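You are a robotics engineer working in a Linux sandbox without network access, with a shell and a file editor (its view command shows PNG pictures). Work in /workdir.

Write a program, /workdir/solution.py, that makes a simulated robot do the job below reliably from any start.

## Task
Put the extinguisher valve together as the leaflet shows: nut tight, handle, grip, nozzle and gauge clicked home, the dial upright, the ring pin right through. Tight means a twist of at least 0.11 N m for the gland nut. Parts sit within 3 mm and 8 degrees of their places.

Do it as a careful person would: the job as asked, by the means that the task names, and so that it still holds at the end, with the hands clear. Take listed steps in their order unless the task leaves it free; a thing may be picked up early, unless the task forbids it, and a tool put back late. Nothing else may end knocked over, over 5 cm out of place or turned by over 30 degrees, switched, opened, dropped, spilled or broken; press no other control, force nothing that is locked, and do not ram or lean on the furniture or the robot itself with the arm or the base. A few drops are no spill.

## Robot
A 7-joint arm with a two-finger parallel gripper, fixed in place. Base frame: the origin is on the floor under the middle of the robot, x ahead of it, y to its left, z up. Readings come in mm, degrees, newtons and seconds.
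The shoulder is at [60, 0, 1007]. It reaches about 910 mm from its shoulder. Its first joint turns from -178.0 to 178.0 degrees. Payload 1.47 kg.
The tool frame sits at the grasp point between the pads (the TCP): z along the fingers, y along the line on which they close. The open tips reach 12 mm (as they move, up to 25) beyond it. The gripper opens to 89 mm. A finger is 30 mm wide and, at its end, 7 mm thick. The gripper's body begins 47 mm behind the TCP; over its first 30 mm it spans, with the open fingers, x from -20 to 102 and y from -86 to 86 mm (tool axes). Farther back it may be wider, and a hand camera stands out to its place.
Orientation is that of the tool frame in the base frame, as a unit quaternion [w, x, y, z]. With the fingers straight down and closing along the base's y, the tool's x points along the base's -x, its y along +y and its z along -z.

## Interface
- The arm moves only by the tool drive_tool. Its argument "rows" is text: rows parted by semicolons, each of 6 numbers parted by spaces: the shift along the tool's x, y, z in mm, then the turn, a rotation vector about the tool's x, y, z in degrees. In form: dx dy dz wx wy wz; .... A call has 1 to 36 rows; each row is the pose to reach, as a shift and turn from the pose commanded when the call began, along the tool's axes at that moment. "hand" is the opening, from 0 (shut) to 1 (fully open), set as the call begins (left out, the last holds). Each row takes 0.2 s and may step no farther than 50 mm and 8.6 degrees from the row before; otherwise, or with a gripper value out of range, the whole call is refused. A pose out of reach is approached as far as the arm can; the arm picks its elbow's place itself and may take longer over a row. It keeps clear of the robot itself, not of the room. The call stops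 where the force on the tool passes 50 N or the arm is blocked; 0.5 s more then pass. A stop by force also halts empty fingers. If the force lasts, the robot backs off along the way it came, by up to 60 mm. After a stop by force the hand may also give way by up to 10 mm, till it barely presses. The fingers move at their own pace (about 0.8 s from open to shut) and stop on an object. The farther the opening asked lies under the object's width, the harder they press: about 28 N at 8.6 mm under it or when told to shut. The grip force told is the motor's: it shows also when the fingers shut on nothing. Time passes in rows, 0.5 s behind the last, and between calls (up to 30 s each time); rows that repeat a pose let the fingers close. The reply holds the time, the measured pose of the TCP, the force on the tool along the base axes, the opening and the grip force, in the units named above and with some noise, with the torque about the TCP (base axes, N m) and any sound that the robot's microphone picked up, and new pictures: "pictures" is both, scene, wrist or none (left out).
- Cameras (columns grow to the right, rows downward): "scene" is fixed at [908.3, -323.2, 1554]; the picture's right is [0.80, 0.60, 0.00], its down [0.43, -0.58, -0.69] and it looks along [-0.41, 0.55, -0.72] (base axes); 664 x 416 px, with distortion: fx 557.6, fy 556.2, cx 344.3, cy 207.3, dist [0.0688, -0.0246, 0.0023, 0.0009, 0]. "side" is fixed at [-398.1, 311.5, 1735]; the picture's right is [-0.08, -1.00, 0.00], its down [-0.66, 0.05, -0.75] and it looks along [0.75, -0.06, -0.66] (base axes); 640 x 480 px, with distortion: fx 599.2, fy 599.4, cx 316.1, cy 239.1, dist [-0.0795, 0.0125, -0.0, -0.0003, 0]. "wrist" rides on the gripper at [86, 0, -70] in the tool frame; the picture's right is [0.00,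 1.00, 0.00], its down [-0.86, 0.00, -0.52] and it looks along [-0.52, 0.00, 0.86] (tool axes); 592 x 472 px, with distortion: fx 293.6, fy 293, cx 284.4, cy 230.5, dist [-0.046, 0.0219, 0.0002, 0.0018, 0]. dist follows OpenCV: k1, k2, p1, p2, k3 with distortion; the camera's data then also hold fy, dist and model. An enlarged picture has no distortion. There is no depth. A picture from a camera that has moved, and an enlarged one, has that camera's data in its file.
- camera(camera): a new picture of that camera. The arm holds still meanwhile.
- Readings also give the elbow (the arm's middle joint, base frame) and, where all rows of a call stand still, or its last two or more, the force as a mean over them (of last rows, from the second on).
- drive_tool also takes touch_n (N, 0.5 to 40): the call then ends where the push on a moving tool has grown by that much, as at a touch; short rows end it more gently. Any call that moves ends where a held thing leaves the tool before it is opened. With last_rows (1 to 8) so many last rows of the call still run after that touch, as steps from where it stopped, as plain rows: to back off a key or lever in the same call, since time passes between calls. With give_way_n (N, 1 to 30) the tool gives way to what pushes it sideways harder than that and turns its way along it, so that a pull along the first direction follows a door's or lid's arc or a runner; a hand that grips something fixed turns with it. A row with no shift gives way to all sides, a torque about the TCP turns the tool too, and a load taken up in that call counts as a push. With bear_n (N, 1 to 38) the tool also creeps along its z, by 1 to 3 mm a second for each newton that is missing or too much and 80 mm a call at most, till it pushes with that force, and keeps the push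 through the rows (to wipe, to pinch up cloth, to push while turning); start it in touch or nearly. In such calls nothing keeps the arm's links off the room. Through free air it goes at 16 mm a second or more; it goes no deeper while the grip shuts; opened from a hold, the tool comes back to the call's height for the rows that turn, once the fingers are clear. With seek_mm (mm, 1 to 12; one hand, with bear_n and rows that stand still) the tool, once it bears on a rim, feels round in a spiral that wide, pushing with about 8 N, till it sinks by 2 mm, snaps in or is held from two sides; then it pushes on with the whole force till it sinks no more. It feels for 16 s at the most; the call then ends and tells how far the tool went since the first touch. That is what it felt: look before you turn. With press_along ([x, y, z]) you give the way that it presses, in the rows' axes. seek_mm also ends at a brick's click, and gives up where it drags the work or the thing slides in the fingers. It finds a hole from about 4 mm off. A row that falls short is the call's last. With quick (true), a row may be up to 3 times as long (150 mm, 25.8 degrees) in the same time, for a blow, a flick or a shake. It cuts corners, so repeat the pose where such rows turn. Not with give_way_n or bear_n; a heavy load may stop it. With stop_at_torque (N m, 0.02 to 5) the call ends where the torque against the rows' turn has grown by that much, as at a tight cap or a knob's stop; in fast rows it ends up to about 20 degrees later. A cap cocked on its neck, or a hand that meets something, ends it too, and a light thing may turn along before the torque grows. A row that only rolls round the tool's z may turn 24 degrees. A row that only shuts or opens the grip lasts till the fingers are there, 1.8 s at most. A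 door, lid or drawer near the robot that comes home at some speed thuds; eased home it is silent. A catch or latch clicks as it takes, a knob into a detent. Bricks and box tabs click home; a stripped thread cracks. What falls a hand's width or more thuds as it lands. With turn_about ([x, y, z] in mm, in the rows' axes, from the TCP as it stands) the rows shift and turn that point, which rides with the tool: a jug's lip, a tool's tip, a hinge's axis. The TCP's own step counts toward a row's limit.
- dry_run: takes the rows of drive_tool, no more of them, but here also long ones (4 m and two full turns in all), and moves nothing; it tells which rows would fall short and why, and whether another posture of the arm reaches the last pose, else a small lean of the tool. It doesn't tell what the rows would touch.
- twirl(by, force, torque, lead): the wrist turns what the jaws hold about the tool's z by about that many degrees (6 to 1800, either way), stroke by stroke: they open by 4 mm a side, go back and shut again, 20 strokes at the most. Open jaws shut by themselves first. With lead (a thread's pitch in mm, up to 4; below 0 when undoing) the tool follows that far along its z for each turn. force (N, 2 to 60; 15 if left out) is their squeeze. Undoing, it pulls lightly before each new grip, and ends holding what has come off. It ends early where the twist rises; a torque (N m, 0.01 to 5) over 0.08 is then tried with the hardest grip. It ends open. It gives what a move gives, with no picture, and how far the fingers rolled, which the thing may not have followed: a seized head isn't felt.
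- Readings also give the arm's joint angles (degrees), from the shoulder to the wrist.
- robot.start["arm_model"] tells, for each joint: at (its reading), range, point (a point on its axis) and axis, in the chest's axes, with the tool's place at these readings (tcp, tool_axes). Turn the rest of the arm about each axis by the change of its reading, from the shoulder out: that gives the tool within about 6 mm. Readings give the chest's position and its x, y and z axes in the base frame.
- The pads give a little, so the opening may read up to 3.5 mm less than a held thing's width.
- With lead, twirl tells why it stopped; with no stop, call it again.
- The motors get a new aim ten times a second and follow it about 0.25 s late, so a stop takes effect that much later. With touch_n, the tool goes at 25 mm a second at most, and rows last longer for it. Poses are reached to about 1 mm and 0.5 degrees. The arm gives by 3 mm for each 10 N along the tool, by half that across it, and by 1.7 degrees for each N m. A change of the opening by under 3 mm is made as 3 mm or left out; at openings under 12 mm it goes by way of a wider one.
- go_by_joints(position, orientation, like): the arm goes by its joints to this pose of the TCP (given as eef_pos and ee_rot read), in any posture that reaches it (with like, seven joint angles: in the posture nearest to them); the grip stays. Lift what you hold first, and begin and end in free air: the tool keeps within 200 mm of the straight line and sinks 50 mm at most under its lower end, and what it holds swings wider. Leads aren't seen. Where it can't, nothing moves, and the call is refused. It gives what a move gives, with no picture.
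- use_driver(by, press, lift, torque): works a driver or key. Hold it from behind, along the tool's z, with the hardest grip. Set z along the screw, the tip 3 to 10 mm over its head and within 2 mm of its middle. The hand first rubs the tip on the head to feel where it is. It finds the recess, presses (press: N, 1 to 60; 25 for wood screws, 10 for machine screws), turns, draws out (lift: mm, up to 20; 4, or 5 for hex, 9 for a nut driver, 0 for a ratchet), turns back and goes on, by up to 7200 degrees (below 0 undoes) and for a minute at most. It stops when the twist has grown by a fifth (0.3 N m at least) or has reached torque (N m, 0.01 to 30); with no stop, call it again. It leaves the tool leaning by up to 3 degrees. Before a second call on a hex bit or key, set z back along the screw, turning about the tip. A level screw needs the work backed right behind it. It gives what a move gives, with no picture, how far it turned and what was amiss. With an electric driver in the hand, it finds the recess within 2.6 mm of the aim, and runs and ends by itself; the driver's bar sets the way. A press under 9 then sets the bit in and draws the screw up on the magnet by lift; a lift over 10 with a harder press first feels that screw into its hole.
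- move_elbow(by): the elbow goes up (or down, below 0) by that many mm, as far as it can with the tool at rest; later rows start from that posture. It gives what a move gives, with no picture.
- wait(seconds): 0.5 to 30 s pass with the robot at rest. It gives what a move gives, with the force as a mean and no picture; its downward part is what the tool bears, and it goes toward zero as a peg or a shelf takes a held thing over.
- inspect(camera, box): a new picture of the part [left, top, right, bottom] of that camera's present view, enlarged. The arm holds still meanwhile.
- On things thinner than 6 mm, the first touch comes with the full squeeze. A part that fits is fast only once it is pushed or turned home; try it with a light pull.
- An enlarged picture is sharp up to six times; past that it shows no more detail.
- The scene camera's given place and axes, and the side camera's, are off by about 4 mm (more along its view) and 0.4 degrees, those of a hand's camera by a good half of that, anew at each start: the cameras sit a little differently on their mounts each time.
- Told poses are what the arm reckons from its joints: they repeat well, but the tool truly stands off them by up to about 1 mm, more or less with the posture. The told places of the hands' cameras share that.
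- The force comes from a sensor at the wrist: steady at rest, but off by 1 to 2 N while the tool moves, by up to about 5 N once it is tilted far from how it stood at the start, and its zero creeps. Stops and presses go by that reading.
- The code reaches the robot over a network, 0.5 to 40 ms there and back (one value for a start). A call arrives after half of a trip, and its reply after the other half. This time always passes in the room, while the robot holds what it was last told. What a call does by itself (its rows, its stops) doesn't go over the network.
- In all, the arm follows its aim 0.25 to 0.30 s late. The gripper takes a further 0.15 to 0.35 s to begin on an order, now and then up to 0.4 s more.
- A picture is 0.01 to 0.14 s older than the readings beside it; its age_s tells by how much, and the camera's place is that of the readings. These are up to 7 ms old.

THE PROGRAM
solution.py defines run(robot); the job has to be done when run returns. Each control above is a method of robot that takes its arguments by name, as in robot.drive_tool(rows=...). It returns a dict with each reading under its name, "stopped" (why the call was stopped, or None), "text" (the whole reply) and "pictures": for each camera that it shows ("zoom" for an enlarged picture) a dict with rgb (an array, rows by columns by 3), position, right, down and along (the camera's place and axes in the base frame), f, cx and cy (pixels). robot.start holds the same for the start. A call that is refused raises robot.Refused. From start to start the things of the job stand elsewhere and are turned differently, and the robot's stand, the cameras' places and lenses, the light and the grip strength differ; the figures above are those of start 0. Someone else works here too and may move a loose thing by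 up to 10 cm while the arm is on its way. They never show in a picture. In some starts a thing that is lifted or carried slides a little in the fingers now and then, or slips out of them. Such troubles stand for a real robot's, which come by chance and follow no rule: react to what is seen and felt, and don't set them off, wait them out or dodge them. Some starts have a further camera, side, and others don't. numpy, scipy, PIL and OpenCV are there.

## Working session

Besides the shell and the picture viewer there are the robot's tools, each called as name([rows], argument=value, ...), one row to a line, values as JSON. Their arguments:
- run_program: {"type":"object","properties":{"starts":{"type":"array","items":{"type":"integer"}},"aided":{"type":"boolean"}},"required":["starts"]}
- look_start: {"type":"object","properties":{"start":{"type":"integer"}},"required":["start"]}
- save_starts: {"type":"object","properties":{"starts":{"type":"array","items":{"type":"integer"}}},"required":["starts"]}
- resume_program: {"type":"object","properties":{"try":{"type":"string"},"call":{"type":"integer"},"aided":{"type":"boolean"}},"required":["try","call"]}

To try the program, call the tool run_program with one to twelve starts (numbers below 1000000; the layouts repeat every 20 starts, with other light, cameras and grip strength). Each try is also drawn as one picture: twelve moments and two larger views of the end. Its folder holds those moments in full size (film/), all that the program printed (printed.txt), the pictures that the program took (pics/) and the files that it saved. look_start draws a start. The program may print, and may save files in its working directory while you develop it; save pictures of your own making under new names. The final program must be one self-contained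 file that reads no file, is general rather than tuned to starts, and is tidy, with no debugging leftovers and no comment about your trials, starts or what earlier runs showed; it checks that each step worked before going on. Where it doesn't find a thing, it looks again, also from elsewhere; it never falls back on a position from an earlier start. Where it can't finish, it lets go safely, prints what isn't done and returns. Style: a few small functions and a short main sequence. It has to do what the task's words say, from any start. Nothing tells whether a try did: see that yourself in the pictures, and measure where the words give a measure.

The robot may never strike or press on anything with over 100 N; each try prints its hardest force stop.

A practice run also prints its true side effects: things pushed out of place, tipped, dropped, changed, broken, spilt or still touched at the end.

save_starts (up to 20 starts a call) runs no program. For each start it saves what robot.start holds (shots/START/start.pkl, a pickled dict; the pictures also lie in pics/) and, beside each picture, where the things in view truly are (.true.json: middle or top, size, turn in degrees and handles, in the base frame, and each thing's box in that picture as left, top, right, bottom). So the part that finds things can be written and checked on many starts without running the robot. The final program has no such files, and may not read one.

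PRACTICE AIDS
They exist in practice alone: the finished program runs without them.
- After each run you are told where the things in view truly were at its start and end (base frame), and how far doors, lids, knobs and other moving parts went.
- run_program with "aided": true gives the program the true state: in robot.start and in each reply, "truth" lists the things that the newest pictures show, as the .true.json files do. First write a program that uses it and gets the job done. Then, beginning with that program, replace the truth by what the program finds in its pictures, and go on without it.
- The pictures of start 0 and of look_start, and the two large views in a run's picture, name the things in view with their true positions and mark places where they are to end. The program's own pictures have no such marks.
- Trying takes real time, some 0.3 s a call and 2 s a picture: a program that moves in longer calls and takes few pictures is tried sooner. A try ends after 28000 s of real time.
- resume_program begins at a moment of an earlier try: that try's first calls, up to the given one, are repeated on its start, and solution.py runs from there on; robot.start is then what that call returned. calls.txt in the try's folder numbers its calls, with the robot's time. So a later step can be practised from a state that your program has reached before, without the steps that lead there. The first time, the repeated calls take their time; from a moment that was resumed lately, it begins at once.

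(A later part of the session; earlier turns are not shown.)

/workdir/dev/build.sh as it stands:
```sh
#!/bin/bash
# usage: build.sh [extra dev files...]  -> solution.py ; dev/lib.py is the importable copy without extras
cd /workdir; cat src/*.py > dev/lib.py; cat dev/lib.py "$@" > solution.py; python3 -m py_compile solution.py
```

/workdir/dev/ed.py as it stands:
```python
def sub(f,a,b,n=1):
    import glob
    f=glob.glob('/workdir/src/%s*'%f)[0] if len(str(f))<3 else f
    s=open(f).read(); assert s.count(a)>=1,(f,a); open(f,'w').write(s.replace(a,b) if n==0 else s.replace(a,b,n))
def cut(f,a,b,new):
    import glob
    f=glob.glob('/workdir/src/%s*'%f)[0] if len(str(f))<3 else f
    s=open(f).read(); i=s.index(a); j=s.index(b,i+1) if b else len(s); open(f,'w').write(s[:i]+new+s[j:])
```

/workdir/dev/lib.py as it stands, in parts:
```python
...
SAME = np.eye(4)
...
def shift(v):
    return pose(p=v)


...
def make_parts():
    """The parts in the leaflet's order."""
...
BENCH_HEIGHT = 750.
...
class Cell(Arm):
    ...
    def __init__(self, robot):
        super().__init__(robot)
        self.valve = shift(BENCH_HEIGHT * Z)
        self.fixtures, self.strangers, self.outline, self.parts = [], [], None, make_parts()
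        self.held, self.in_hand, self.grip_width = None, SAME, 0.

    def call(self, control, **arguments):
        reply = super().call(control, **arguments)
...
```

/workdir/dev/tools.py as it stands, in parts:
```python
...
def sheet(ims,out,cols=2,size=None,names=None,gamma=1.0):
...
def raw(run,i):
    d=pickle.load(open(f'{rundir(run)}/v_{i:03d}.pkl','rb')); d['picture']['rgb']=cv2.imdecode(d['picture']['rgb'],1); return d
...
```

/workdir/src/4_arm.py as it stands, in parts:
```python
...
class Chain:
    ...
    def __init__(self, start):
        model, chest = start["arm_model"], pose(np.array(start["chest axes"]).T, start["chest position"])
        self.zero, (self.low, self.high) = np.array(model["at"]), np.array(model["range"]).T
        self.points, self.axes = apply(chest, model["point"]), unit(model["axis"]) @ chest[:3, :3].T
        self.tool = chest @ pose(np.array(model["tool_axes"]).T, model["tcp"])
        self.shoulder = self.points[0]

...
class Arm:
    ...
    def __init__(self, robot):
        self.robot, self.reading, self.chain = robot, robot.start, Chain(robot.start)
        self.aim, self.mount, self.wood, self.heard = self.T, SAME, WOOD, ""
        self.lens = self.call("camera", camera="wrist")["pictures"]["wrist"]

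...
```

View /workdir/start0/pics/000_scene.png

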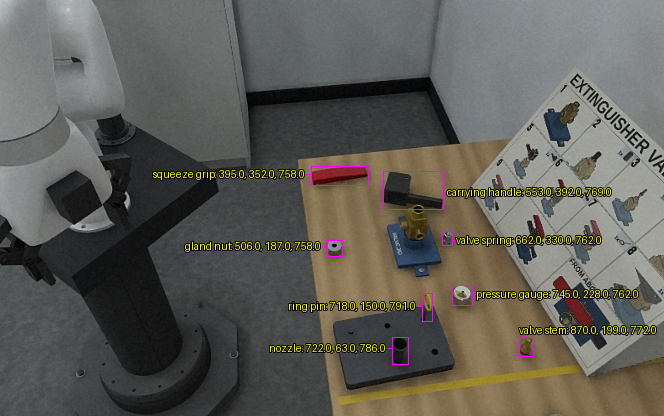

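```bash
cd /workdir && PYTHONPATH=dev python3 - <<'E'
from ed import *
sub(6,"""        super().__init__(robot)
        self.valve = shift(BENCH_HEIGHT * Z)
        self.fixtures, self.strangers, self.outline, self.parts = [], [], None, make_parts()
        self.held, self.in_hand, self.grip_width = None, SAME, 0.
""","""        self.valve = shift(BENCH_HEIGHT * Z)
        self.fixtures, self.strangers, self.outline, self.parts = [], [], None, make_parts()
        self.held, self.in_hand, self.grip_width = None, SAME, 0.
        super().__init__(robot)
""")
E
bash dev/build.sh dev/x_log.py dev/x_note.py dev/e11.py
```

```text
(no output)
```

run_program(starts=[2,5], aided=true)

```text
start 2: the program ran to its end; ended at 1686 s after 1047 calls; force stops 0; side effects: none; picture: runs/020_start2/film.png
truly, at the start (base frame, mm): valve spring middle [642.0, 187.0, 762.0], turned 7.0 degrees; valve stem middle [606.0, 221.0, 772.0], turned -73.0 degrees; ring pin middle [702.0, 92.0, 791.0], turned -62.0 degrees; gland nut middle [533.0, -40.0, 758.0], turned 146.0 degrees; carrying handle middle [516.0, 294.0, 769.0], turned -173.0 degrees; squeeze grip middle [363.0, 154.0, 758.0], turned 158.0 degrees; pressure gauge middle [683.0, -148.0, 762.0], turned -45.0 degrees; nozzle middle [719.0, -86.0, 759.0], turned -79.0 degrees; valve parts holder middle [661.0, 36.0, 762.0], turned -62.0 degrees
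truly, at the end (base frame, mm): valve spring middle [545.0, 142.0, 826.0], turned 0.0 degrees; valve stem middle [546.0, 142.0, 851.0], turned -73.0 degrees; ring pin middle [522.0, 150.0, 871.0], turned 142.0 degrees; gland nut middle [546.0, 143.0, 848.0], turned -165.0 degrees; carrying handle middle [520.0, 170.0, 852.0], turned -45.0 degrees; squeeze grip middle [518.0, 174.0, 879.0], turned -46.0 degrees; pressure gauge middle [523.0, 120.0, 811.0], turned -45.0 degrees; nozzle middle [582.0, 107.0, 814.0], turned 79.0 degrees; valve parts holder middle [661.0, 36.0, 763.0], turned -62.0 degrees

start 5: the program ran to its end; ended at 1476 s after 969 calls; force stops 0; side effects: valve nozzle on the floor; picture: runs/020_start5/film.png
truly, at the start (base frame, mm): valve spring middle [503.0, 62.0, 762.0], turned -178.0 degrees; valve stem middle [346.0, 274.0, 772.0], turned 18.0 degrees; ring pin middle [608.0, 216.0, 791.0], turned -43.0 degrees; gland nut middle [440.0, 176.0, 758.0], turned -122.0 degrees; carrying handle middle [390.0, 413.0, 769.0], turned -70.0 degrees; squeeze grip middle [270.0, 338.0, 758.0], turned -94.0 degrees; pressure gauge middle [725.0, 114.0, 762.0], turned 67.0 degrees; nozzle middle [673.0, 57.0, 759.0], turned -98.0 degrees; leaflet middle [717.0, 399.0, 883.0], turned -52.0 degrees
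truly, at the end (base frame, mm): valve spring middle [475.0, 284.0, 826.0], turned -60.0 degrees; valve stem middle [475.0, 284.0, 851.0], turned 3.0 degrees; ring pin middle [459.0, 285.0, 870.0], turned -45.0 degrees; gland nut middle [475.0, 284.0, 848.0], turned 125.0 degrees; carrying handle middle [452.0, 307.0, 855.0], turned -45.0 degrees; squeeze grip middle [454.0, 306.0, 882.0], turned -45.0 degrees; pressure gauge middle [603.0, -53.0, 762.0], turned 81.0 degrees; nozzle middle [280.0, 637.0, 9.0], turned -2.0 degrees
```

```bash
cd /workdir; grep -v '^    [0-9]' runs/020_start2/log.txt | cut -c1-330
```

```text
CHECKPOINT spring 40
PLAN spring 0.38823877444077237 [  0.     0.    35.87 180.     0.     0.  ]
  pregrasp spring score 0.91 moved [-0.27 -0.11  0.05] turn [ 0.    0.   -0.01] truth-est(valve) [-0.2   1.29  0.17] (tool) [ 0.78 -1.05 -0.17] tilt 0/0
  inhand spring score 0.84 moved [ 0.08  0.27 -0.23] turn [ 0.05 -0.15  0.  ] truth-est(valve) [0.54 0.63 0.5 ] (tool) [ 0.82  0.16 -0.5 ] tilt 0/0
  host  score 0.76 moved [-0.22  0.37 -0.06] turn [-0.01 -0.02 -0.01]
LEFT -6.083462418341227
CHECKPOINT touch 69
  final spring score 0.82 moved [-0.39 -1.18  0.16] turn [ 0.81 -0.75 -0.  ] truth-est(valve) [ 0.01  1.32 -0.5 ] (tool) [ 0.04 -1.25  0.65] tilt 0/1
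  host  score 0.91 moved [-0.36  0.07  0.02] turn [-0.03 -0.01 -0.02]
CHECKPOINT stem 74
PLAN stem 0.5668991756068595 [  0.     0.    51.19 180.     0.     0.  ]
  pregrasp stem score 0.95 moved [-0.76  0.05  0.02] turn [-0.01  0.01 -0.  ] truth-est(valve) [ 0.52  1.08 -0.05] (tool) [ 1.19 -0.1   0.05] tilt 0/0
  inhand stem score 0.93 moved [-0.16 -0.27 -0.03] turn [-0.03  0.78  0.  ] truth-est(valve) [0.55 1.47 0.48] (tool) [ 1.55 -0.26 -0.47] tilt 0/1
  host  score 0.75 moved [-0.44  0.28  0.04] turn [-0.01 -0.02 -0.  ]
LEFT 0.6496305140742891
CHECKPOINT touch 102
  final stem score 0.96 moved [ 0.77 -0.5  -0.59] turn [-0.5  -0.11 -0.03] truth-est(valve) [-0.44  1.34  0.25] (tool) [-1.39 -0.08  0.34] tilt 0/1
  host  score 0.78 moved [0.16 0.06 0.03] turn [-0.02  0.01 -0.04]
CHECKPOINT gland nut 109
PLAN gland nut 2.2068219787629206 [  0.    0.   29.2   0.  180.    0. ]
  pregrasp gland nut score 0.85 moved [ 0.53  0.72 -0.14] turn [ 0.    0.   -0.01] truth-est(valve) [0.04 1.36 0.47] (tool) [ 0.99 -0.94 -0.48] tilt 0/0
  inhand gland nut score 0.96 moved [-0.14 -0.2  -0.06] turn [-0.02 -0.22 -0.01] truth-est(valve) [0.25 0.85 0.93] (tool) [ 0.85  0.25 -0.93] tilt 0/0
  host  score 0.78 moved [-0.33 -0.08 -0.02] turn [-0.01 -0.02 -0.  ]
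LEFT -0.9517786023397079
CHECKPOINT touch 137
  final gland nut score 0.87 moved [ 0.02 -0.01 -1.14] turn [-0.08 -0.08 -0.03] truth-est(valve) [-0.4   1.56  0.81] (tool) [-1.79 -0.19 -0.09] tilt 0/0
  host  score 0.84 moved [ 0.03  0.06 -0.05] turn [-0.03 -0.   -0.02]
CHECKPOINT handle 153
STOPOVER 4.194229482779653
  pregrasp handle score 0.78 moved [-0.09  0.32 -0.04] turn [ 0.01 -0.21  0.  ] truth-est(valve) [0.63 1.27 1.06] (tool) [ 0.71 -1.4  -0.83] tilt 90/91
  inhand handle score 0.88 moved [ 0.26  0.25 -0.32] turn [ 0.06 -0.21 -0.07] truth-est(valve) [0.81 1.24 0.68] (tool) [ 0.81 -0.29 -1.38] tilt 1/0
PLAN handle 0.4484750189519516 [  2.     0.    47.48   0.   180.     0.  ]
  pregrasp handle score 0.43 moved [-0.02  0.31 -0.01] turn [-0.02  0.01  0.65] truth-est(valve) [-0.23  1.71 -0.22] (tool) [1.37 1.04 0.21] tilt 0/0
  inhand handle score 0.46 moved [-0.19  0.1   0.18] turn [ 0.02  0.44 -0.19] truth-est(valve) [-1.14  0.75 -0.76] (tool) [1.14 0.75 0.76] tilt 0/0
  host  score 0.86 moved [0.08 0.02 0.04] turn [-0.   -0.01 -0.  ]
LEFT 9.846072456450202
CHECKPOINT touch 206
   TEXT time_s: 401.1
eef_pos: [547.3, 140.8, 876.9]
ee_rot: [0.001, ... ['the tool went since the first touch: [-0.2, 0.1, 0.0]']
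LEFT 2.0661842024898505 
   TEXT time_s: 403.6
eef_pos: [548.4, 140.1, 868.8]
ee_rot: [0.006, ... []
LEFT -6.054595988722163 snap
  final handle score 0.56 moved [-0.19 -0.39 -0.19] turn [-0.14  0.23  0.69] truth-est(valve) [-0.72  0.45  0.85] (tool) [-0.99  0.47 -0.49] tilt 0/0
  host  score 0.74 moved [ 0.09 -0.16 -0.04] turn [-0.03 -0.   -0.04]
CHECKPOINT grip 216
PLAN grip 3.599411457208857 [ -8.     0.    36.16 180.     0.     0.  ]
  pregrasp grip score 0.86 moved [ 0.18 -0.11 -0.04] turn [-0.   -0.02  0.05] truth-est(valve) [ 0.71  1.54 -0.51] (tool) [-1.24  1.16  0.52] tilt 0/0
TROUBLE the grip slipped out of the fingers
PLAN grip 2.7165697050685242 [ -8.     0.    36.16 180.     0.     0.  ]
  pregrasp grip score 0.90 moved [ 0.25 -0.15  0.07] turn [ 0.01 -0.01  0.05] truth-est(valve) [-0.54  1.58  1.35] (tool) [ 0.19  1.67 -1.34] tilt 0/1
  inhand grip score 0.84 moved [-0.08 -0.29  0.33] turn [-0.09  0.31  0.22] truth-est(valve) [0.42 0.44 0.66] (tool) [ 0.42 -0.44 -0.67] tilt 1/1
  host  score 0.84 moved [-0.23  0.37 -0.07] turn [-0.02 -0.    0.02]
LEFT 7.248635177916617
CHECKPOINT touch 286
   TEXT time_s: 530.0
eef_pos: [553.5, 135.3, 909.2]
ee_rot: [0.003, ... ['the tool went since the first touch: [0.0, 1.8, -8.5]']
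LEFT -1.4545019541078084 snap
  final grip score 0.66 moved [-0.6  -0.23 -0.28] turn [-0.81  0.89  0.25] truth-est(valve) [-0.28  1.71  0.04] (tool) [-1.55 -0.45  0.64] tilt 0/1
  host  score 0.78 moved [ 0.03  0.28 -0.22] turn [-0.01 -0.02 -0.04]
CHECKPOINT ring pin 294
PLAN ring pin 2.553689317067138 [   6.01    0.     81.92   -0.   -165.     -0.  ]
  pregrasp ring pin score 0.70 moved [0.04 0.03 0.  ] turn [ 0.02 -0.01 -0.25] truth-est(valve) [-0.16  0.84  1.31] (tool) [-0.01 -0.68 -1.41] tilt 4/3
  inhand ring pin score 0.72 moved [ 0.17  0.   -0.47] turn [-0.42 -0.19  0.03] truth-est(valve) [ 0.28 -1.68  0.8 ] (tool) [ 0.16  0.8  -1.69] tilt 90/90
  host  score 0.77 moved [ 0.07 -0.05 -0.13] turn [ 0.    0.02 -0.01]
LEFT 40.67775697475325
CHECKPOINT touch 324
   TEXT time_s: 598.4
eef_pos: [503.0, 109.4, 870.4]
ee_rot: [0.181, ... ['the tool went since the first touch: [-0.4, 0.7, 0.8]']
LEFT -3.66586047743543 
  final ring pin score 0.80 moved [ 0.02  1.32 -0.42] turn [ 0.85  0.05 -1.42] truth-est(valve) [0.21 0.39 1.08] (tool) [-0.7  -0.34 -0.88] tilt 92/91
  host  score 0.83 moved [ 0.04  0.3  -0.11] turn [-0.02 -0.02 -0.02]
CHECKPOINT gauge 338
PLAN gauge 2.530058330872134 [  0.31   0.55  35.31 148.44  85.7  -19.54]
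  pregrasp gauge score 0.98 moved [ 0.18  0.41 -0.06] turn [-0.02  0.   -0.05] truth-est(valve) [ 0.56  0.93 -0.24] (tool) [ 1.11  0.03 -0.04] tilt 0/0
  inhand gauge score 0.85 moved [0.2  0.96 0.28] turn [-0.53  0.34 -0.01] truth-est(valve) [-1.3   2.87 -1.5 ] (tool) [-1.15 -0.4   3.27] tilt 89/90
  host  score 0.84 moved [ 0.02 -0.16 -0.14] turn [-0.02  0.01 -0.02]
LEFT 9.909092852474307
CHECKPOINT touch 368
   TEXT time_s: 663.5
eef_pos: [504.1, 100.7, 811.1]
ee_rot: [-0.416 ... ['the tool went since the first touch: [4.6, 4.8, 0.3]']
LEFT 3.054197077268954 
   TEXT time_s: 666.0
eef_pos: [513.1, 110.7, 809.6]
ee_rot: [-0.42, ... []
LEFT -10.379585688246813 snap
  final gauge score 0.80 moved [ 0.01 -1.54 -0.04] turn [-0.21  0.43  0.32] truth-est(valve) [-0.32  0.91  0.7 ] (tool) [-1.16  0.   -0.26] tilt 90/90
  host  score 0.82 moved [-0.    0.16 -0.49] turn [-0.01  0.01 -0.  ]
CHECKPOINT nozzle 380
PLAN nozzle 2.5314185396719457 [ 22.33   0.    44.68 166.3    0.   -68.88]
  pregrasp nozzle score 0.99 moved [ 0.03 -0.82 -0.07] turn [-0.01 -0.01 -0.  ] truth-est(valve) [-0.29  1.51  0.97] (tool) [ 1.02 -1.45 -0.4 ] tilt 86/86
  inhand nozzle score 0.47 moved [-0.42  0.    0.09] turn [-0.04 -0.28 -0.  ] truth-est(valve) [ 0.26 -0.31  1.07] (tool) [ 0.57 -0.31 -0.94] tilt 90/90
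  host  score 0.83 moved [-0.06  0.49 -0.08] turn [-0.01  0.   -0.02]
LEFT 5.997126502097753
CHECKPOINT touch 445
TROUBLE the nozzle slipped out of the fingers
TROUBLE the nozzle was not found
TROUBLE the nozzle was not found
TROUBLE the nozzle was not found
TROUBLE the nozzle was not found
```

View /workdir/runs/020_start2/film.png

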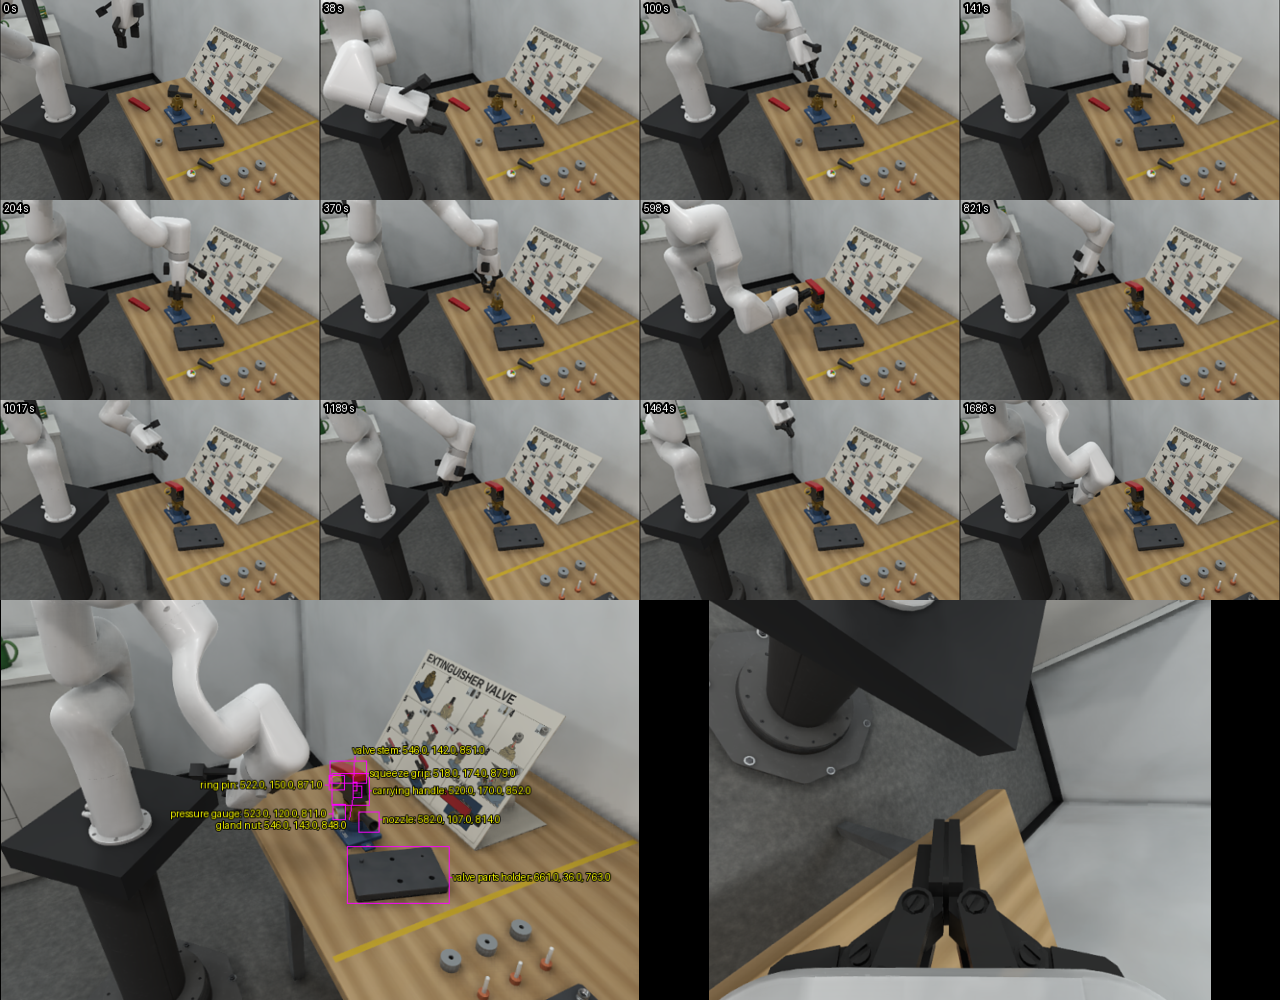

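```bash
cd /workdir && awk '/^    [0-9]/{n=$1} (n>=203&&n<=211)||(n>=222&&n<=240)||(n>=284&&n<=289)||(n>=322&&n<=329)||(n>=366&&n<=374)||(n>=384&&n<=450)' runs/020_start2/log.txt | grep '^    [0-9]' | cut -c1-190
```

```text
    203 [drive] t=377.5 r=268 [  1.32  -0.01 178.46] w 37.5 F [-0.35 -0.07 -0.4 ]   
    204 [drive] t=378.5 r=269 [  2.1   -0.22 178.26] w 37.5 F [-0.35 -0.21 -0.2 ]   
    205 [drive] t=379.4 r=270 [  2.03  -0.01 178.16] w 37.5 F [-0.42 -0.14 -0.3 ]   
    206 [drive] t=383.3 r=276 [  1.88   0.84 134.36] w 37.5 F [-0.36  1.2  -0.9 ]  stopped in row 17: the force on the tool changed by as much as was asked; the commanded po [('stopped in ro
    207 [drive] t=401.1 r=305 [  2.1    0.91 126.56] w 37.5 F [-1.24 -1.04  7.29]   [('the tool went since the first touch', [-0.2, 0.1, 0.0])]
    208 [drive] t=403.6 r=308 [  3.37   1.2  118.46] w 37.2 F [ -4.7  -10.74  30.83] snap  
    209 [picture 45]
    210 [drive] t=405.2 r=310 [  3.86   2.26 117.26] w 46.8 F [-1.04 -1.21  1.12]   
    211 [drive] t=406.6 r=311 [  0.26  -0.22 137.96] w 46.8 F [-0.28 -0.28  0.1 ]   
    222 [drive] t=428.1 r=321 [ -78.17 -165.42  134.46] w 46.8 F [-0.28 -0.28  0.2 ]   
    223 [picture 49]
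    224 [drive] t=430.9 r=324 [ -78.1  -165.35  134.56] w 36.9 F [-0.33 -0.36  0.16]   
    225 [drive] t=431.6 r=324 [ -78.17 -165.57  138.66] w 36.9 F [-0.35 -0.5  -0.  ]   
    226 [go_by] t=437.4 r=326 [-176.58 -138.12  128.86] w 36.9 F [-0.28 -0.42  0.1 ]   
    227 [drive] t=438.3 r=327 [-176.44 -137.56   82.16] w 36.9 F [-0.14 -0.57  0.2 ]   
    228 [picture 50]
    229 [drive] t=439.5 r=328 [-176.02 -137.13   67.06] w 36.9 F [-0.28 -0.42  0.3 ]   
    230 [drive] t=440.5 r=328 [-176.16 -137.56   66.16] w 36.9 F [-0.21 -0.35  0.1 ]   
    231 [drive] t=441.4 r=328 [-175.1  -138.19   67.06] w 36.9 F [-0.35 -0.5   0.1 ]   
    232 [drive] t=444.2 r=329 [-175.17 -138.26   36.36] w 36.9 F [-0.21 -0.35  0.1 ]   
    233 [drive] t=445.3 r=330 [-175.1  -138.33   36.36] w 27.9 F [-0.16 -0.36  0.12]   
    234 [drive] t=446.5 r=331 [-175.24 -138.19   61.76] w 27.9 F [-0.28 -0.57 -0.2 ]   
    235 [drive] t=447.7 r=332 [-175.66 -139.32  141.76] w 27.9 F [-0.21 -0.5   0.1 ]   
    236 [go_by] t=451.4 r=335 [-17.18 -11.08 177.96] w 0.0 F [0.28 0.   0.2 ] thud the held thing left the tool; the commanded pose is now the measured one 
    237 [go_by] t=454.3 r=336 [-295.87 -171.46  269.76] w 0.0 F [-0.21 -0.21  0.3 ]   
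    238 [picture 51]
    239 [go_by] t=455.9 r=337 [-291.8     9.78  269.16] w 0.0 F [-0.28 -0.14  0.1 ]   
    240 [picture 52]
    284 [drive] t=523.6 r=384 [ 10.79   0.58 176.16] w 27.9 F [-0.21 -0.35  0.2 ]   
    285 [drive] t=524.6 r=385 [ 11.71   0.23 176.16] w 27.9 F [-0.28 -0.28  0.2 ]   
    286 [drive] t=526.1 r=386 [ 11.71  -0.06 167.46] w 27.9 F [-0.14 -0.14  1.3 ]  stopped in row 5: the force on the tool changed by as much as was asked; the commanded pos [('stopped in ro
    287 [drive] t=530.0 r=389 [ 10.37   1.43 158.86] w 27.9 F [-1.61 -2.61  8.77] snap stopped in row 3: it sank and bears again, or is held from two sides; the commanded pose i [('the tool 
    288 [picture 67]
    289 [drive] t=531.1 r=390 [ 10.93   2.28 158.96] w 36.9 F [-0.51 -0.54  0.62]   
    322 [drive] t=575.8 r=421 [  -5.46 -107.43  119.56] w 4.0 F [ 0.14 -0.14  0.1 ]   
    323 [drive] t=576.7 r=422 [  -5.88 -107.43  119.06] w 4.0 F [ 0.07 -0.35  0.2 ]   
    324 [drive] t=578.4 r=423 [ -5.34 -96.97 118.96] w 4.0 F [ 0.14 -0.71  0.2 ]  stopped in row 6: the force on the tool changed by as much as was asked; the commanded pos [('stopped in row
    325 [drive] t=598.4 r=447 [ -6.91 -52.63 120.06] w 4.0 F [ 0.15 -7.02  0.45]   [('the tool went since the first touch', [-0.4, 0.7, 0.8])]
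    326 [picture 74]
    327 [drive] t=599.9 r=449 [ -6.84 -52.7  120.26] w 12.7 F [ 0.22 -0.43  0.38]   
    328 [drive] t=601.3 r=450 [  2.63 -87.4  120.26] w 12.7 F [ 0.35 -0.21  0.4 ]   
    329 [drive] t=603.1 r=451 [ -0.34 -86.98 257.76] w 12.7 F [-0.07 -0.35  0.4 ]   
    366 [drive] t=658.3 r=484 [  0.34 -73.12  59.16] w 29.4 F [ 0.07 -0.07  0.2 ]   
    367 [drive] t=659.3 r=485 [ -0.79 -72.84  59.86] w 29.4 F [ 0.14  0.   -0.1 ]   
    368 [drive] t=660.8 r=486 [ -0.03 -64.85  60.06] w 29.4 F [ 0.   -0.42  0.4 ]  stopped in row 5: the force on the tool changed by as much as was asked; the commanded pos [('stopped in ro
    369 [drive] t=663.5 r=488 [  0.03 -57.99  60.76] w 29.4 F [ -0.67 -10.07   2.52]  stopped in row 3: it sank and bears again, or is held from two sides; the commanded pose i [('the tool w
    370 [drive] t=666.0 r=490 [ -0.71 -44.56  59.26] w 29.1 F [ -5.42 -27.36   9.4 ] snap  
    371 [picture 81]
    372 [drive] t=668.0 r=492 [ -0.64 -45.05  59.16] w 37.5 F [ 0.57 -1.02  0.12]   
    373 [drive] t=669.4 r=493 [  5.06 -65.55  69.16] w 38.1 F [0.07 0.07 0.6 ]   
    374 [drive] t=671.1 r=494 [  3.08 -64.99 195.06] w 38.1 F [-0.07 -0.07  0.5 ] pop  
    384 [picture 84]
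    385 [drive] t=688.9 r=506 [-318.02  105.18  138.56] w 38.1 F [-0.    0.28  0.5 ]   
    386 [go_by] t=692.9 r=508 [-268.42   92.2   143.86] w 38.1 F [-0.    0.14  0.6 ]   
    387 [drive] t=693.9 r=509 [-267.29   91.22   97.56] w 38.1 F [-0.07  0.07  0.7 ]   
    388 [picture 85]
    389 [drive] t=695.4 r=511 [-267.5    91.29  143.86] w 38.1 F [-0.    0.14  0.5 ]   
    390 [go_by] t=697.3 r=512 [-337.51   -6.51  162.76] w 38.1 F [-0.07  0.07  0.6 ]   
    391 [go_by] t=699.3 r=513 [-295.17 -171.04  269.66] w 38.1 F [-0.14  0.28  0.6 ]   
    392 [picture 86]
    393 [go_by] t=700.8 r=515 [-292.36    9.92  269.46] w 38.1 F [-0.07  0.21  0.4 ]   
    394 [picture 87]
    395 [go_by] t=703.0 r=517 [ -87.12 -110.5   269.66] w 38.1 F [0.14 0.42 0.7 ]   
    396 [picture 88]
    397 [go_by] t=705.4 r=519 [-134.08   -3.9   228.46] w 38.1 F [0.07 0.07 0.6 ]   
    398 [picture 89]
    399 [go_by] t=707.7 r=521 [ 73.37 -99.42 227.66] w 38.1 F [0.07 0.07 1.  ]   
    400 [picture 90]
    401 [go_by] t=709.8 r=522 [ 79.64  44.49 228.36] w 38.1 F [-0.    0.14  0.8 ]   
    402 [picture 91]
    403 [go_by] t=712.3 r=525 [  3.5  -62.58 274.16] w 38.1 F [-0.14 -0.    1.1 ]   
    404 [go_by] t=713.8 r=525 [-172.45 -152.68  288.26] w 38.1 F [-0.  -0.   1.1]   
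    405 [picture 92]
    406 [go_by] t=715.9 r=527 [-136.44  -25.96  266.36] w 38.1 F [ 0.07 -0.07  0.7 ]   
    407 [picture 93]
    408 [go_by] t=718.3 r=529 [  23.5  -228.14  265.96] w 38.1 F [0.14 0.14 0.8 ]   
    409 [picture 94]
    410 [go_by] t=720.6 r=531 [ 48.29 -43.4  266.16] w 38.1 F [0.28 0.   0.9 ]   
    411 [picture 95]
    412 [go_by] t=722.8 r=533 [ 217.02 -220.6   265.36] w 38.1 F [0.07 0.07 0.9 ]   
    413 [picture 96]
    414 [go_by] t=724.9 r=535 [216.16 -46.44 260.86] w 38.1 F [-0.14 -0.14  0.8 ]   
    415 [picture 97]
    416 [go_by] t=731.2 r=543 [224.41   1.1  139.26] w 38.1 F [0.21 0.07 1.2 ]   
    417 [drive] t=732.2 r=543 [223.21   1.02  99.46] w 38.1 F [0.35 0.35 1.1 ]   
    418 [picture 98]
    419 [drive] t=733.5 r=545 [223.14   1.23 182.56] w 38.1 F [0.35 0.07 0.5 ]   
    420 [go_by] t=736.0 r=546 [283.62 -78.47 175.76] w 38.1 F [-0.07  0.07  0.8 ]   
    421 [drive] t=737.7 r=547 [283.98 -79.67 119.66] w 38.1 F [-0.  -0.   0.8]   
    422 [picture 99]
    423 [drive] t=740.2 r=551 [284.9  -79.88 119.46] w 27.9 F [-0.01  0.09  0.77]   
    424 [drive] t=741.2 r=551 [284.05 -80.31 176.96] w 27.9 F [-0.07 -0.21  0.3 ]   
    425 [go_by] t=744.1 r=553 [246.18 -61.65 179.66] w 27.9 F [ 0.43 -0.42  1.  ]   
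    426 [drive] t=745.5 r=554 [245.68 -60.73  64.86] w 27.9 F [0.42 0.28 0.8 ]   
    427 [picture 100]
    428 [drive] t=746.5 r=555 [253.17 -57.18  53.36] w 27.9 F [-0.14  0.28  0.8 ]   
    429 [drive] t=747.4 r=556 [254.8  -56.82  53.56] w 27.9 F [-0.    0.14  0.8 ]   
    430 [drive] t=748.4 r=556 [254.09 -56.54  53.86] w 27.9 F [-0.  -0.   0.7]   
    431 [drive] t=751.1 r=558 [270.61 -46.47  31.86] w 27.9 F [-0.    0.14  0.8 ]   
    432 [drive] t=752.5 r=559 [270.54 -46.54  31.86] w 20.5 F [-0.09  0.06  0.9 ]   
    433 [drive] t=753.6 r=560 [270.97 -46.4   56.66] w 20.5 F [0.07 0.21 0.7 ]   
    434 [drive] t=755.5 r=561 [270.75 -46.04 233.26] w 20.5 F [-0.    0.14  0.9 ]   
    435 [go_by] t=757.6 r=563 [198.01  13.27 164.26] w 20.5 F [-0.07  0.07  0.7 ]   
    436 [go_by] t=760.2 r=565 [ 82.64   0.16 234.06] w 20.5 F [0.14 0.   0.7 ]   
    437 [drive] t=762.1 r=566 [82.99 -0.05 83.76] w 20.5 F [-0.  -0.   1.1]   
    438 [drive] t=763.1 r=567 [82.99  0.09 83.66] w 20.5 F [-0.   -0.    1.01]   
    439 [drive] t=764.0 r=568 [82.78 -0.12 82.36] w 20.5 F [0.07 0.07 1.  ]   
    440 [drive] t=765.0 r=569 [82.92 -0.12 83.46] w 20.5 F [0.14 0.14 0.9 ]   
    441 [picture 101]
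    442 [drive] t=766.0 r=570 [83.34  0.87 83.16] w 20.5 F [ 0.07 -0.07  1.1 ]   
    443 [drive] t=766.9 r=571 [82.71 -0.19 83.46] w 20.5 F [-0.  -0.   0.9]   
    444 [drive] t=767.9 r=572 [83.34  0.73 82.36] w 20.5 F [ 0.21 -0.07  0.6 ]   
    445 [drive] t=769.7 r=573 [72.31  0.42 82.86] w 20.1 F [-0.21  0.21  0.4 ]  stopped in row 7: the force on the tool changed by as much as was asked; the commanded pos [('stopped in row 7
    446 [drive] t=775.9 r=580 [46.64  0.72 83.06] w 16.1 F [16.55  0.75  1.97] snap stopped in row 3: it sank and bears again, or is held from two sides; the commanded pose i [('the tool wen
    447 [drive] t=777.3 r=581 [ 62.71  27.91 160.96] w 0.0 F [ 0.   -0.14  0.9 ]  stopped in row 4: the held thing left the tool; the commanded pose is now the measured one [('stopped in row
    448 [go_by] t=778.9 r=583 [-197.59    1.2   218.16] w 0.0 F [0.07 0.35 1.  ]   
    449 [go_by] t=780.4 r=584 [-330.6  -134.06  261.86] w 0.0 F [-0.14  0.42  1.1 ]   
    450 [picture 102]
```

```bash
cd /workdir && grep -v '^    [0-9]' runs/020_start5/log.txt | cut -c1-230
```

```text
CHECKPOINT spring 39
PLAN spring 0.38795715421836696 [  0.     0.    35.87   0.   180.     0.  ]
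  pregrasp spring score 0.93 moved [ 0.45 -0.13 -0.  ] turn [0.   0.01 0.01] truth-est(valve) [-0.73 -1.18  0.84] (tool) [-1.39 -0.05 -0.84] tilt 0/0
  inhand spring score 0.83 moved [ 0.21 -0.02  0.08] turn [ 0.02 -0.22  0.  ] truth-est(valve) [ 0.23 -0.21  0.66] (tool) [-0.27 -0.15 -0.66] tilt 1/1
  host  score 0.78 moved [ 0.03 -0.16  0.02] turn [ 0.03 -0.01  0.01]
LEFT -4.91137944633488
CHECKPOINT touch 68
  final spring score 0.85 moved [-0.01 -0.63  0.15] turn [-0.01 -0.05  0.  ] truth-est(valve) [ 0.03 -0.19  0.23] (tool) [ 0.07 -0.17 -0.24] tilt 0/0
  host  score 0.94 moved [ 0.03 -0.23  0.08] turn [ 0.   -0.02 -0.  ]
CHECKPOINT stem 73
PLAN stem 0.5668666091177246 [  0.     0.    51.19 180.     0.     0.  ]
  pregrasp stem score 0.98 moved [-0.07  0.26 -0.04] turn [-0.01  0.   -0.  ] truth-est(valve) [ 0.28 -0.18  0.45] (tool) [-0.18  0.28 -0.45] tilt 0/0
  inhand stem score 0.94 moved [ 0.08  0.1  -0.34] turn [-0.06  0.51 -0.  ] truth-est(valve) [-0.44 -0.5   1.18] (tool) [-0.61 -0.29 -1.18] tilt 0/0
  host  score 0.80 moved [ 0.26 -0.16  0.01] turn [-0.02 -0.02 -0.01]
LEFT -0.21252520311329803
CHECKPOINT touch 101
  final stem score 0.87 moved [-0.37 -0.34 -0.31] turn [ 0.57 -0.01 -0.01] truth-est(valve) [ 0.4  -0.47  0.69] (tool) [ 0.28 -0.01 -0.88] tilt 0/1
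  host  score 0.69 moved [-0.26 -0.27  0.07] turn [ 0.01 -0.01 -0.  ]
CHECKPOINT gland nut 108
PLAN gland nut 2.205234992982773 [  0.    0.   29.2   0.  180.    0. ]
  pregrasp gland nut score 0.91 moved [-0.17  0.3  -0.06] turn [-0.    0.01  0.01] truth-est(valve) [0.59 0.16 1.02] (tool) [-0.59 -0.15 -1.02] tilt 0/0
  inhand gland nut score 0.97 moved [ 0.08  0.28 -0.53] turn [0.05 0.23 0.  ] truth-est(valve) [-0.1  -1.14  1.25] (tool) [-1.14 -0.1  -1.25] tilt 1/0
  host  score 0.83 moved [ 0.21 -0.23  0.01] turn [-0.02 -0.02 -0.  ]
LEFT -1.0798712771972134
CHECKPOINT touch 136
  final gland nut score 0.88 moved [ 0.01 -0.26 -0.92] turn [-0.06 -0.36 -0.06] truth-est(valve) [ 0.02 -0.55  1.3 ] (tool) [-0.12  0.34 -1.37] tilt 0/0
  host  score 0.77 moved [-0.17 -0.14  0.17] turn [-0.01 -0.01  0.01]
CHECKPOINT handle 152
STOPOVER 5.519466472856285
  pregrasp handle score 0.22 moved [-0.15 -0.4  -0.02] turn [ 0.01 -0.3  -0.  ] truth-est(valve) [19.71 53.72  1.46] (tool) [43.16 -4.76 37.29] tilt 90/90
TROUBLE the handle is no longer where it was
STOPOVER 5.21454703333376
  pregrasp handle score 0.78 moved [0.26 0.35 0.01] turn [ 0.01 -0.1   0.01] truth-est(valve) [-0.79 -0.6   1.39] (tool) [ 0.65 -0.5  -1.5 ] tilt 90/90
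  inhand handle score 0.85 moved [-0.    0.21 -1.06] turn [ 0.66 -0.32 -0.05] truth-est(valve) [-0.42  0.56  1.25] (tool) [-0.19 -0.26 -1.4 ] tilt 0/1
PLAN handle 0.45268097227961024 [  2.     0.    47.48   0.   180.     0.  ]
  pregrasp handle score 0.57 moved [-0.    0.12 -0.06] turn [-0.    0.02  0.17] truth-est(valve) [-0.53 -0.55  0.49] (tool) [ 0.66 -0.4  -0.49] tilt 0/0
  inhand handle score 0.55 moved [-0.13 -0.17  0.04] turn [-0.15  0.23  0.16] truth-est(valve) [-0.35  0.86  0.1 ] (tool) [ 0.36  0.85 -0.1 ] tilt 0/1
  host  score 0.77 moved [0.13 0.14 0.05] turn [ 0.01 -0.    0.01]
LEFT 10.31426127479429
CHECKPOINT touch 247
   TEXT time_s: 448.5
eef_pos: [477.1, 282.7, 875.1]
ee_rot: [-0.001 ... ['the tool went since the first touch: [-1.1, -0.1, -9.7]']
LEFT 0.6333715919073128 snap
  final handle score 0.55 moved [-0.21 -0.12  0.05] turn [0.23 0.16 0.13] truth-est(valve) [-0.3  -0.68  1.33] (tool) [-0.26  0.69 -1.34] tilt 0/0
  host  score 0.65 moved [-0.13  0.    0.19] turn [ 0.01 -0.01  0.02]
CHECKPOINT grip 255
PLAN grip 2.8147709631736637 [ -8.     0.    36.16   0.   180.     0.  ]
  pregrasp grip score 0.83 moved [-0.98  0.39 -0.09] turn [ 0.    0.03 -0.06] truth-est(valve) [ 0.67 -0.32  0.67] (tool) [-0.68  0.29 -0.67] tilt 0/0
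  inhand grip score 0.84 moved [ 0.04  0.28 -0.06] turn [ 0.07 -0.1  -0.25] truth-est(valve) [ 0.11 -0.14  0.52] (tool) [-0.1  -0.14 -0.52] tilt 1/0
  host  score 0.95 moved [ 0.03  0.02 -0.02] turn [-0.    0.   -0.01]
LEFT 1.1876045061402412
CHECKPOINT touch 279
   TEXT time_s: 500.9
eef_pos: [483.1, 276.0, 910.9]
ee_rot: [-0.013 ... ['the tool went since the first touch: [0.0, -1.0, 0.3]']
LEFT 1.1281835585801012 
   TEXT time_s: 503.4
eef_pos: [482.9, 276.2, 907.9]
ee_rot: [-0.015 ... []
LEFT -1.9009116854964816 snap
  final grip score 0.65 moved [-0.09  0.57 -1.03] turn [-2.6   0.09 -0.52] truth-est(valve) [-1.09 -0.67  1.51] (tool) [-0.83  1.26 -1.29] tilt 0/3
  host  score 0.73 moved [-0.05  0.24 -0.24] turn [ 0.02 -0.01  0.02]
CHECKPOINT ring pin 289
PLAN ring pin 3.3356295675281205 [-12.38   0.    80.94   0.   150.     0.  ]
  pregrasp ring pin score 0.93 moved [ 0.03 -0.28  0.  ] turn [0.01 0.01 0.28] truth-est(valve) [-0.24 -0.29  2.06] (tool) [-1.19  0.4  -1.67] tilt 4/3
  inhand ring pin score 0.77 moved [-0.05 -0.02 -0.53] turn [ 0.67 -0.05 -0.01] truth-est(valve) [ 0.08 -2.5   0.78] (tool) [-1.18 -0.79 -2.2 ] tilt 90/90
  host  score 0.77 moved [0.02 0.31 0.42] turn [-0.02 -0.01  0.03]
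LEFT -1.889318167949419
CHECKPOINT touch 317
  final ring pin score 0.84 moved [ 0.21  1.04 -0.51] turn [-0.82 -0.19 -0.22] truth-est(valve) [-0.32 -0.96  1.89] (tool) [-0.28  0.86 -1.94] tilt 93/91
  host  score 0.77 moved [-0.15  0.1   0.03] turn [ 0.01 -0.01  0.04]
CHECKPOINT gauge 326
PLAN gauge 2.2442543397777843 [  3.33   3.33  36.52 145.87  60.42 -50.23]
  pregrasp gauge score 0.98 moved [-0.18 -0.   -0.1 ] turn [-0.    0.    0.05] truth-est(valve) [ 0.12 -0.3   0.62] (tool) [-0.56 -0.22 -0.34] tilt 0/0
TROUBLE go_by_joints was refused: it found no way there; nothing moved
TROUBLE the gauge was not found
TROUBLE the gauge was not found
TROUBLE the gauge was not found
TROUBLE the gauge was not found
CHECKPOINT nozzle 774
PLAN nozzle 2.9133184601356907 [ 22.33   0.    44.68 166.3    0.   -68.88]
  pregrasp nozzle score 0.99 moved [ 0.45  0.2  -0.04] turn [-0.04 -0.01 -0.  ] truth-est(valve) [ 0.01 -0.38  1.17] (tool) [ 0.72  0.37 -0.93] tilt 86/86
TROUBLE the gauge slipped out of the fingers
PLAN nozzle 2.60002936671041 [  22.33    0.     44.68   -0.   -135.     -0.  ]
  pregrasp nozzle score 0.09 moved [-0.  0.  0.] turn [-0.05 -0.   -0.  ] truth-est(valve) [ -84.49   86.02 -749.83] (tool) [435.66 -99.99 613.99] tilt 86/86
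TROUBLE the nozzle is no longer where it was
PLAN nozzle 2.8459299647153347 [  22.33    0.     44.68   -0.   -135.     -0.  ]
  pregrasp nozzle score 0.07 moved [-0.    0.03  0.  ] turn [-0.05  0.   -0.  ] truth-est(valve) [ -87.66   33.43 -749.8 ] (tool) [415.71   8.89 630.97] tilt 86/86
TROUBLE the nozzle is no longer where it was
PLAN nozzle 2.6805732074222632 [  22.33    0.     44.68   -0.   -135.     -0.  ]
  pregrasp nozzle score 0.21 moved [ 0.15 -0.2  -0.09] turn [ 0.07 -0.01  0.01] truth-est(valve) [ -89.07   -7.41 -749.72] (tool) [427.47  31.93 621.55] tilt 86/86
TROUBLE the nozzle is no longer where it was
PLAN nozzle 2.9402656606863347 [  21.51    0.     40.07  147.45    0.   -103.24]
  pregrasp nozzle score 0.32 moved [-0.31 -0.32  0.01] turn [0.01 0.   0.  ] truth-est(valve) [ -93.15  129.17 -749.84] (tool) [-47.87  -0.41 765.06] tilt 86/86
TROUBLE the nozzle is no longer where it was
```

```bash
cd /workdir && awk '/^    [0-9]/{n=$1} (n>=245&&n<=250)||(n>=277&&n<=284)||(n>=315&&n<=320)||(n>=338&&n<=356)||(n>=790&&n<=812)' runs/020_start5/log.txt | grep '^    [0-9]' | cut -c1-330; grep -n 'pop\|thud\|crack\|click' runs/020_start*/log.txt | cut -c1-160; cat runs/020_start2/printed.txt | tail; ls runs/020_start2 | grep -v '^v_\|^c_'
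```

```text
    245 [drive] t=437.8 r=302 [  3.21   0.53 178.48] w 37.6 F [ 0.35 -0.07 -0.9 ]   
    246 [drive] t=438.8 r=303 [  2.64  -0.32 178.18] w 37.6 F [ 0.28 -0.28 -0.8 ]   
    247 [drive] t=442.7 r=308 [  3.42   0.32 135.18] w 37.6 F [ 0.35 -0.35  0.3 ]  stopped in row 17: the force on the tool changed by as much as was asked; the commanded po [('stopped in row 17', "the force on the tool changed by as much as was asked; the commanded pose now lies on the row's line, as far along as the tool got")
    248 [drive] t=448.5 r=316 [  2.43  -0.25 125.48] w 37.6 F [ 0.96 -2.31  7.7 ] snap stopped in row 3: it sank and bears again, or is held from two sides; the commanded pose i [('the tool went since the first touch', [-1.1, -0.1, -9.7]), ('stopped in row 3', 'it sank and bears again, or is held from two sides; the commanded po
    249 [picture 62]
    250 [drive] t=449.4 r=317 [  2.43   0.46 125.18] w 46.8 F [ 0.64 -0.06 -0.24]   
    277 [drive] t=490.6 r=340 [ 11.76   0.03 175.68] w 28.0 F [ 0.49 -0.35 -0.7 ]   
    278 [drive] t=491.6 r=341 [ 10.84  -0.75 175.58] w 28.0 F [ 0.64  0.07 -0.7 ]   
    279 [drive] t=493.4 r=342 [ 10.91  -0.39 161.18] w 28.0 F [ 0.42 -0.42  0.1 ]  stopped in row 7: the force on the tool changed by as much as was asked; the commanded pos [('stopped in row 7', "the force on the tool changed by as much as was asked; the commanded pose now lies on the row's line, as far along as the tool got")]
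    280 [drive] t=500.9 r=348 [ 11.41  -0.75 161.28] w 28.0 F [-0.2  -1.32  8.09]  stopped in row 3: it sank and bears again, or is held from two sides; the commanded pose i [('the tool went since the first touch', [0.0, -1.0, 0.3]), ('stopped in row 3', 'it sank and bears again, or is held from two sides; the commanded pose is 
    281 [drive] t=503.4 r=350 [ 11.12  -0.75 158.28] w 28.0 F [ -3.48 -15.99  31.03] snap  
    282 [picture 69]
    283 [drive] t=505.8 r=353 [ 11.05  -0.96 158.28] w 37.2 F [ 0.39 -0.04 -0.05]   
    284 [drive] t=507.1 r=353 [ 12.26  -1.31 177.38] w 37.2 F [ 0.57 -0.42 -0.6 ]   
    315 [drive] t=551.6 r=384 [  -0.51 -106.1   118.58] w 4.0 F [ 0.49 -0.92 -0.8 ]   
    316 [drive] t=552.5 r=385 [   1.05 -106.53  119.68] w 4.0 F [ 0.57 -0.99 -1.  ]   
    317 [drive] t=556.9 r=389 [  0.36 -53.64 119.68] w 4.0 F [ 0.64 -0.92 -0.9 ]   
    318 [picture 76]
    319 [drive] t=558.1 r=390 [  0.43 -53.71 119.68] w 12.8 F [ 0.64 -0.92 -0.9 ]   
    320 [drive] t=559.5 r=391 [ 19.86 -88.43 118.48] w 12.8 F [ 0.57 -0.85 -0.8 ]   
    338 [picture 81]
    339 [drive] t=593.5 r=409 [275.75  65.49  60.28] w 38.8 F [ 0.64 -0.35 -0.5 ]   
    340 [drive] t=594.4 r=410 [275.89  65.49  58.78] w 38.8 F [ 0.57 -0.28 -0.4 ]   
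    341 [drive] t=595.4 r=410 [275.89  65.49  58.88] w 38.8 F [ 0.71 -0.28 -0.4 ]   
    342 [drive] t=598.1 r=411 [292.64  58.35  35.88] w 38.8 F [ 0.49 -0.35 -0.5 ]   
    343 [drive] t=599.3 r=412 [292.64  58.49  35.88] w 30.0 F [ 0.52 -0.28 -0.42]   
    344 [drive] t=600.4 r=413 [292.64  58.49  60.58] w 30.0 F [ 0.57 -0.28 -0.9 ]   
    345 [drive] t=602.3 r=415 [291.79  58.06 234.88] w 30.0 F [ 0.64  0.21 -1.3 ]   
    346 [go_by] t=604.1 r=416 [360.88  74.8  243.88] w 30.0 F [ 0.71 -0.85 -1.2 ]   
    347 REFUSED go_by_joints was refused: it found no way there; nothing moved from q [ 13.5  28.8  -2.5  89.7 -58.1  32.9 -26.5] {'position': array([652.1 , 135.49, 955.39]), 'orientation': array([0.06, 0.8 , 0.44, 0.42]), 'like': array([  3.45,  14.25,  -3.93, 120.78, -78.99, -16.39,  28.48])}
    348 [go_by] t=606.3 r=418 [255.72  25.83 137.68] w 30.0 F [ 0.49 -0.35 -0.8 ]   
    349 [drive] t=607.2 r=419 [256.36  24.77 107.58] w 30.0 F [ 0.78 -0.64 -0.9 ]   
    350 [picture 82]
    351 [drive] t=608.4 r=420 [256.5   25.19 137.88] w 30.0 F [ 0.64 -0.64 -1.2 ]   
    352 [go_by] t=612.5 r=423 [283.29   9.42 137.78] w 30.0 F [ 0.64 -0.64 -1.1 ]   
    353 [drive] t=613.4 r=424 [283.43   9.13 108.38] w 30.0 F [ 0.49 -0.35 -1.1 ]   
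    354 [picture 83]
    355 [drive] t=615.6 r=426 [284.57   9.7  233.18] w 30.0 F [ 0.78 -0.64 -1.  ]   
    356 [go_by] t=617.9 r=428 [-264.5  -203.81  271.68] w 30.0 F [ 0.49 -0.64 -1.3 ]   
    790 [drive] t=1218.6 r=1184 [285.47 -24.17 133.88] w 20.0 F [ 0.78 -0.5  -1.5 ]   
    791 [go_by] t=1220.8 r=1186 [221.48 -21.11 131.18] w 20.0 F [ 0.64 -0.92 -1.5 ]   
    792 [drive] t=1221.8 r=1187 [220.56 -18.92  97.38] w 20.0 F [ 0.64 -0.78 -1.6 ]   
    793 [picture 257]
    794 [drive] t=1224.0 r=1189 [220.56 -18.78 177.28] w 20.0 F [ 0.57 -0.71 -1.5 ]   
    795 [go_by] t=1225.5 r=1190 [270.47 -66.59 154.48] w 20.0 F [ 0.35 -0.64 -1.1 ]   
    796 [go_by] t=1226.9 r=1191 [308.87 -61.3  176.68] w 20.0 F [ 0.42 -0.42 -1.2 ]   
    797 [drive] t=1227.8 r=1192 [309.72 -60.88 119.98] w 20.0 F [ 0.42 -0.28 -0.9 ]   
    798 [picture 258]
    799 [drive] t=1229.4 r=1194 [308.94 -61.94 175.88] w 20.0 F [ 0.64 -0.35 -1.8 ]   
    800 [go_by] t=1231.2 r=1196 [-81.87 -47.46 220.18] w 20.0 F [ 0.49 -0.5  -1.4 ]   
    801 [go_by] t=1232.9 r=1197 [-263.58 -203.46  271.08] w 20.0 F [ 0.64 -1.06 -1.6 ]   
    802 [picture 259]
    803 [go_by] t=1234.5 r=1200 [-278.75  -88.69  229.08] w 20.0 F [ 0.35 -1.2  -1.8 ]   
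    804 [picture 260]
    805 [go_by] t=1236.2 r=1202 [ -76.39 -153.24  271.48] w 20.0 F [ 0.64 -0.78 -1.3 ]   
    806 [picture 261]
    807 [go_by] t=1237.8 r=1204 [-106.91  -45.61  228.68] w 20.0 F [ 0.64 -1.34 -1.8 ]   
    808 [picture 262]
    809 [go_by] t=1239.7 r=1206 [  76.42 -144.17  229.08] w 20.0 F [ 0.78 -1.06 -1.5 ]   
    810 [picture 263]
    811 [go_by] t=1241.9 r=1208 [ 88.49   7.43 229.68] w 20.0 F [ 0.64 -1.2  -1.8 ]   
    812 [picture 264]
runs/020_start2/log.txt:285:    236 [go_by] t=451.4 r=335 [-17.18 -11.08 177.96] w 0.0 F [0.28 0.   0.2 ] thud the held thing left the tool; the commanded pose 
runs/020_start2/log.txt:464:    374 [drive] t=671.1 r=494 [  3.08 -64.99 195.06] w 38.1 F [-0.07 -0.07  0.5 ] pop  
runs/020_start5/log.txt:863:    782 [drive] t=1207.7 r=1177 [308.94 -61.94 120.48] w 28.4 F [ 0.67 -0.54 -1.1 ] thud  
runs/020_start5/log.txt:918:    834 [drive] t=1280.5 r=1253 [-260.83  -14.94  115.08] w 28.0 F [ 0.39 -0.95 -1.37] thud  
calls.txt
film
film.png
log.txt
pics
printed.txt
solution.py
```

```bash
cd /workdir && export OMP_NUM_THREADS=1 OPENBLAS_NUM_THREADS=1 && PYTHONPATH=dev python3 - <<'E'
from tools import *
r=(20,2)
ids=[80,81,82,83,101,104,108,110,113]
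sheet([raw(r,i)['picture'] for i in ids],'v/a.png',3,(520,415),ids,.8)
E
```

```text
Traceback (most recent call last):
  File "<stdin>", line 1, in <module>
  File "/workdir/dev/tools.py", line 1, in <module>
    import numpy as np, cv2, pickle, glob, json, os, sys
ModuleNotFoundError: No module named 'cv2'
```

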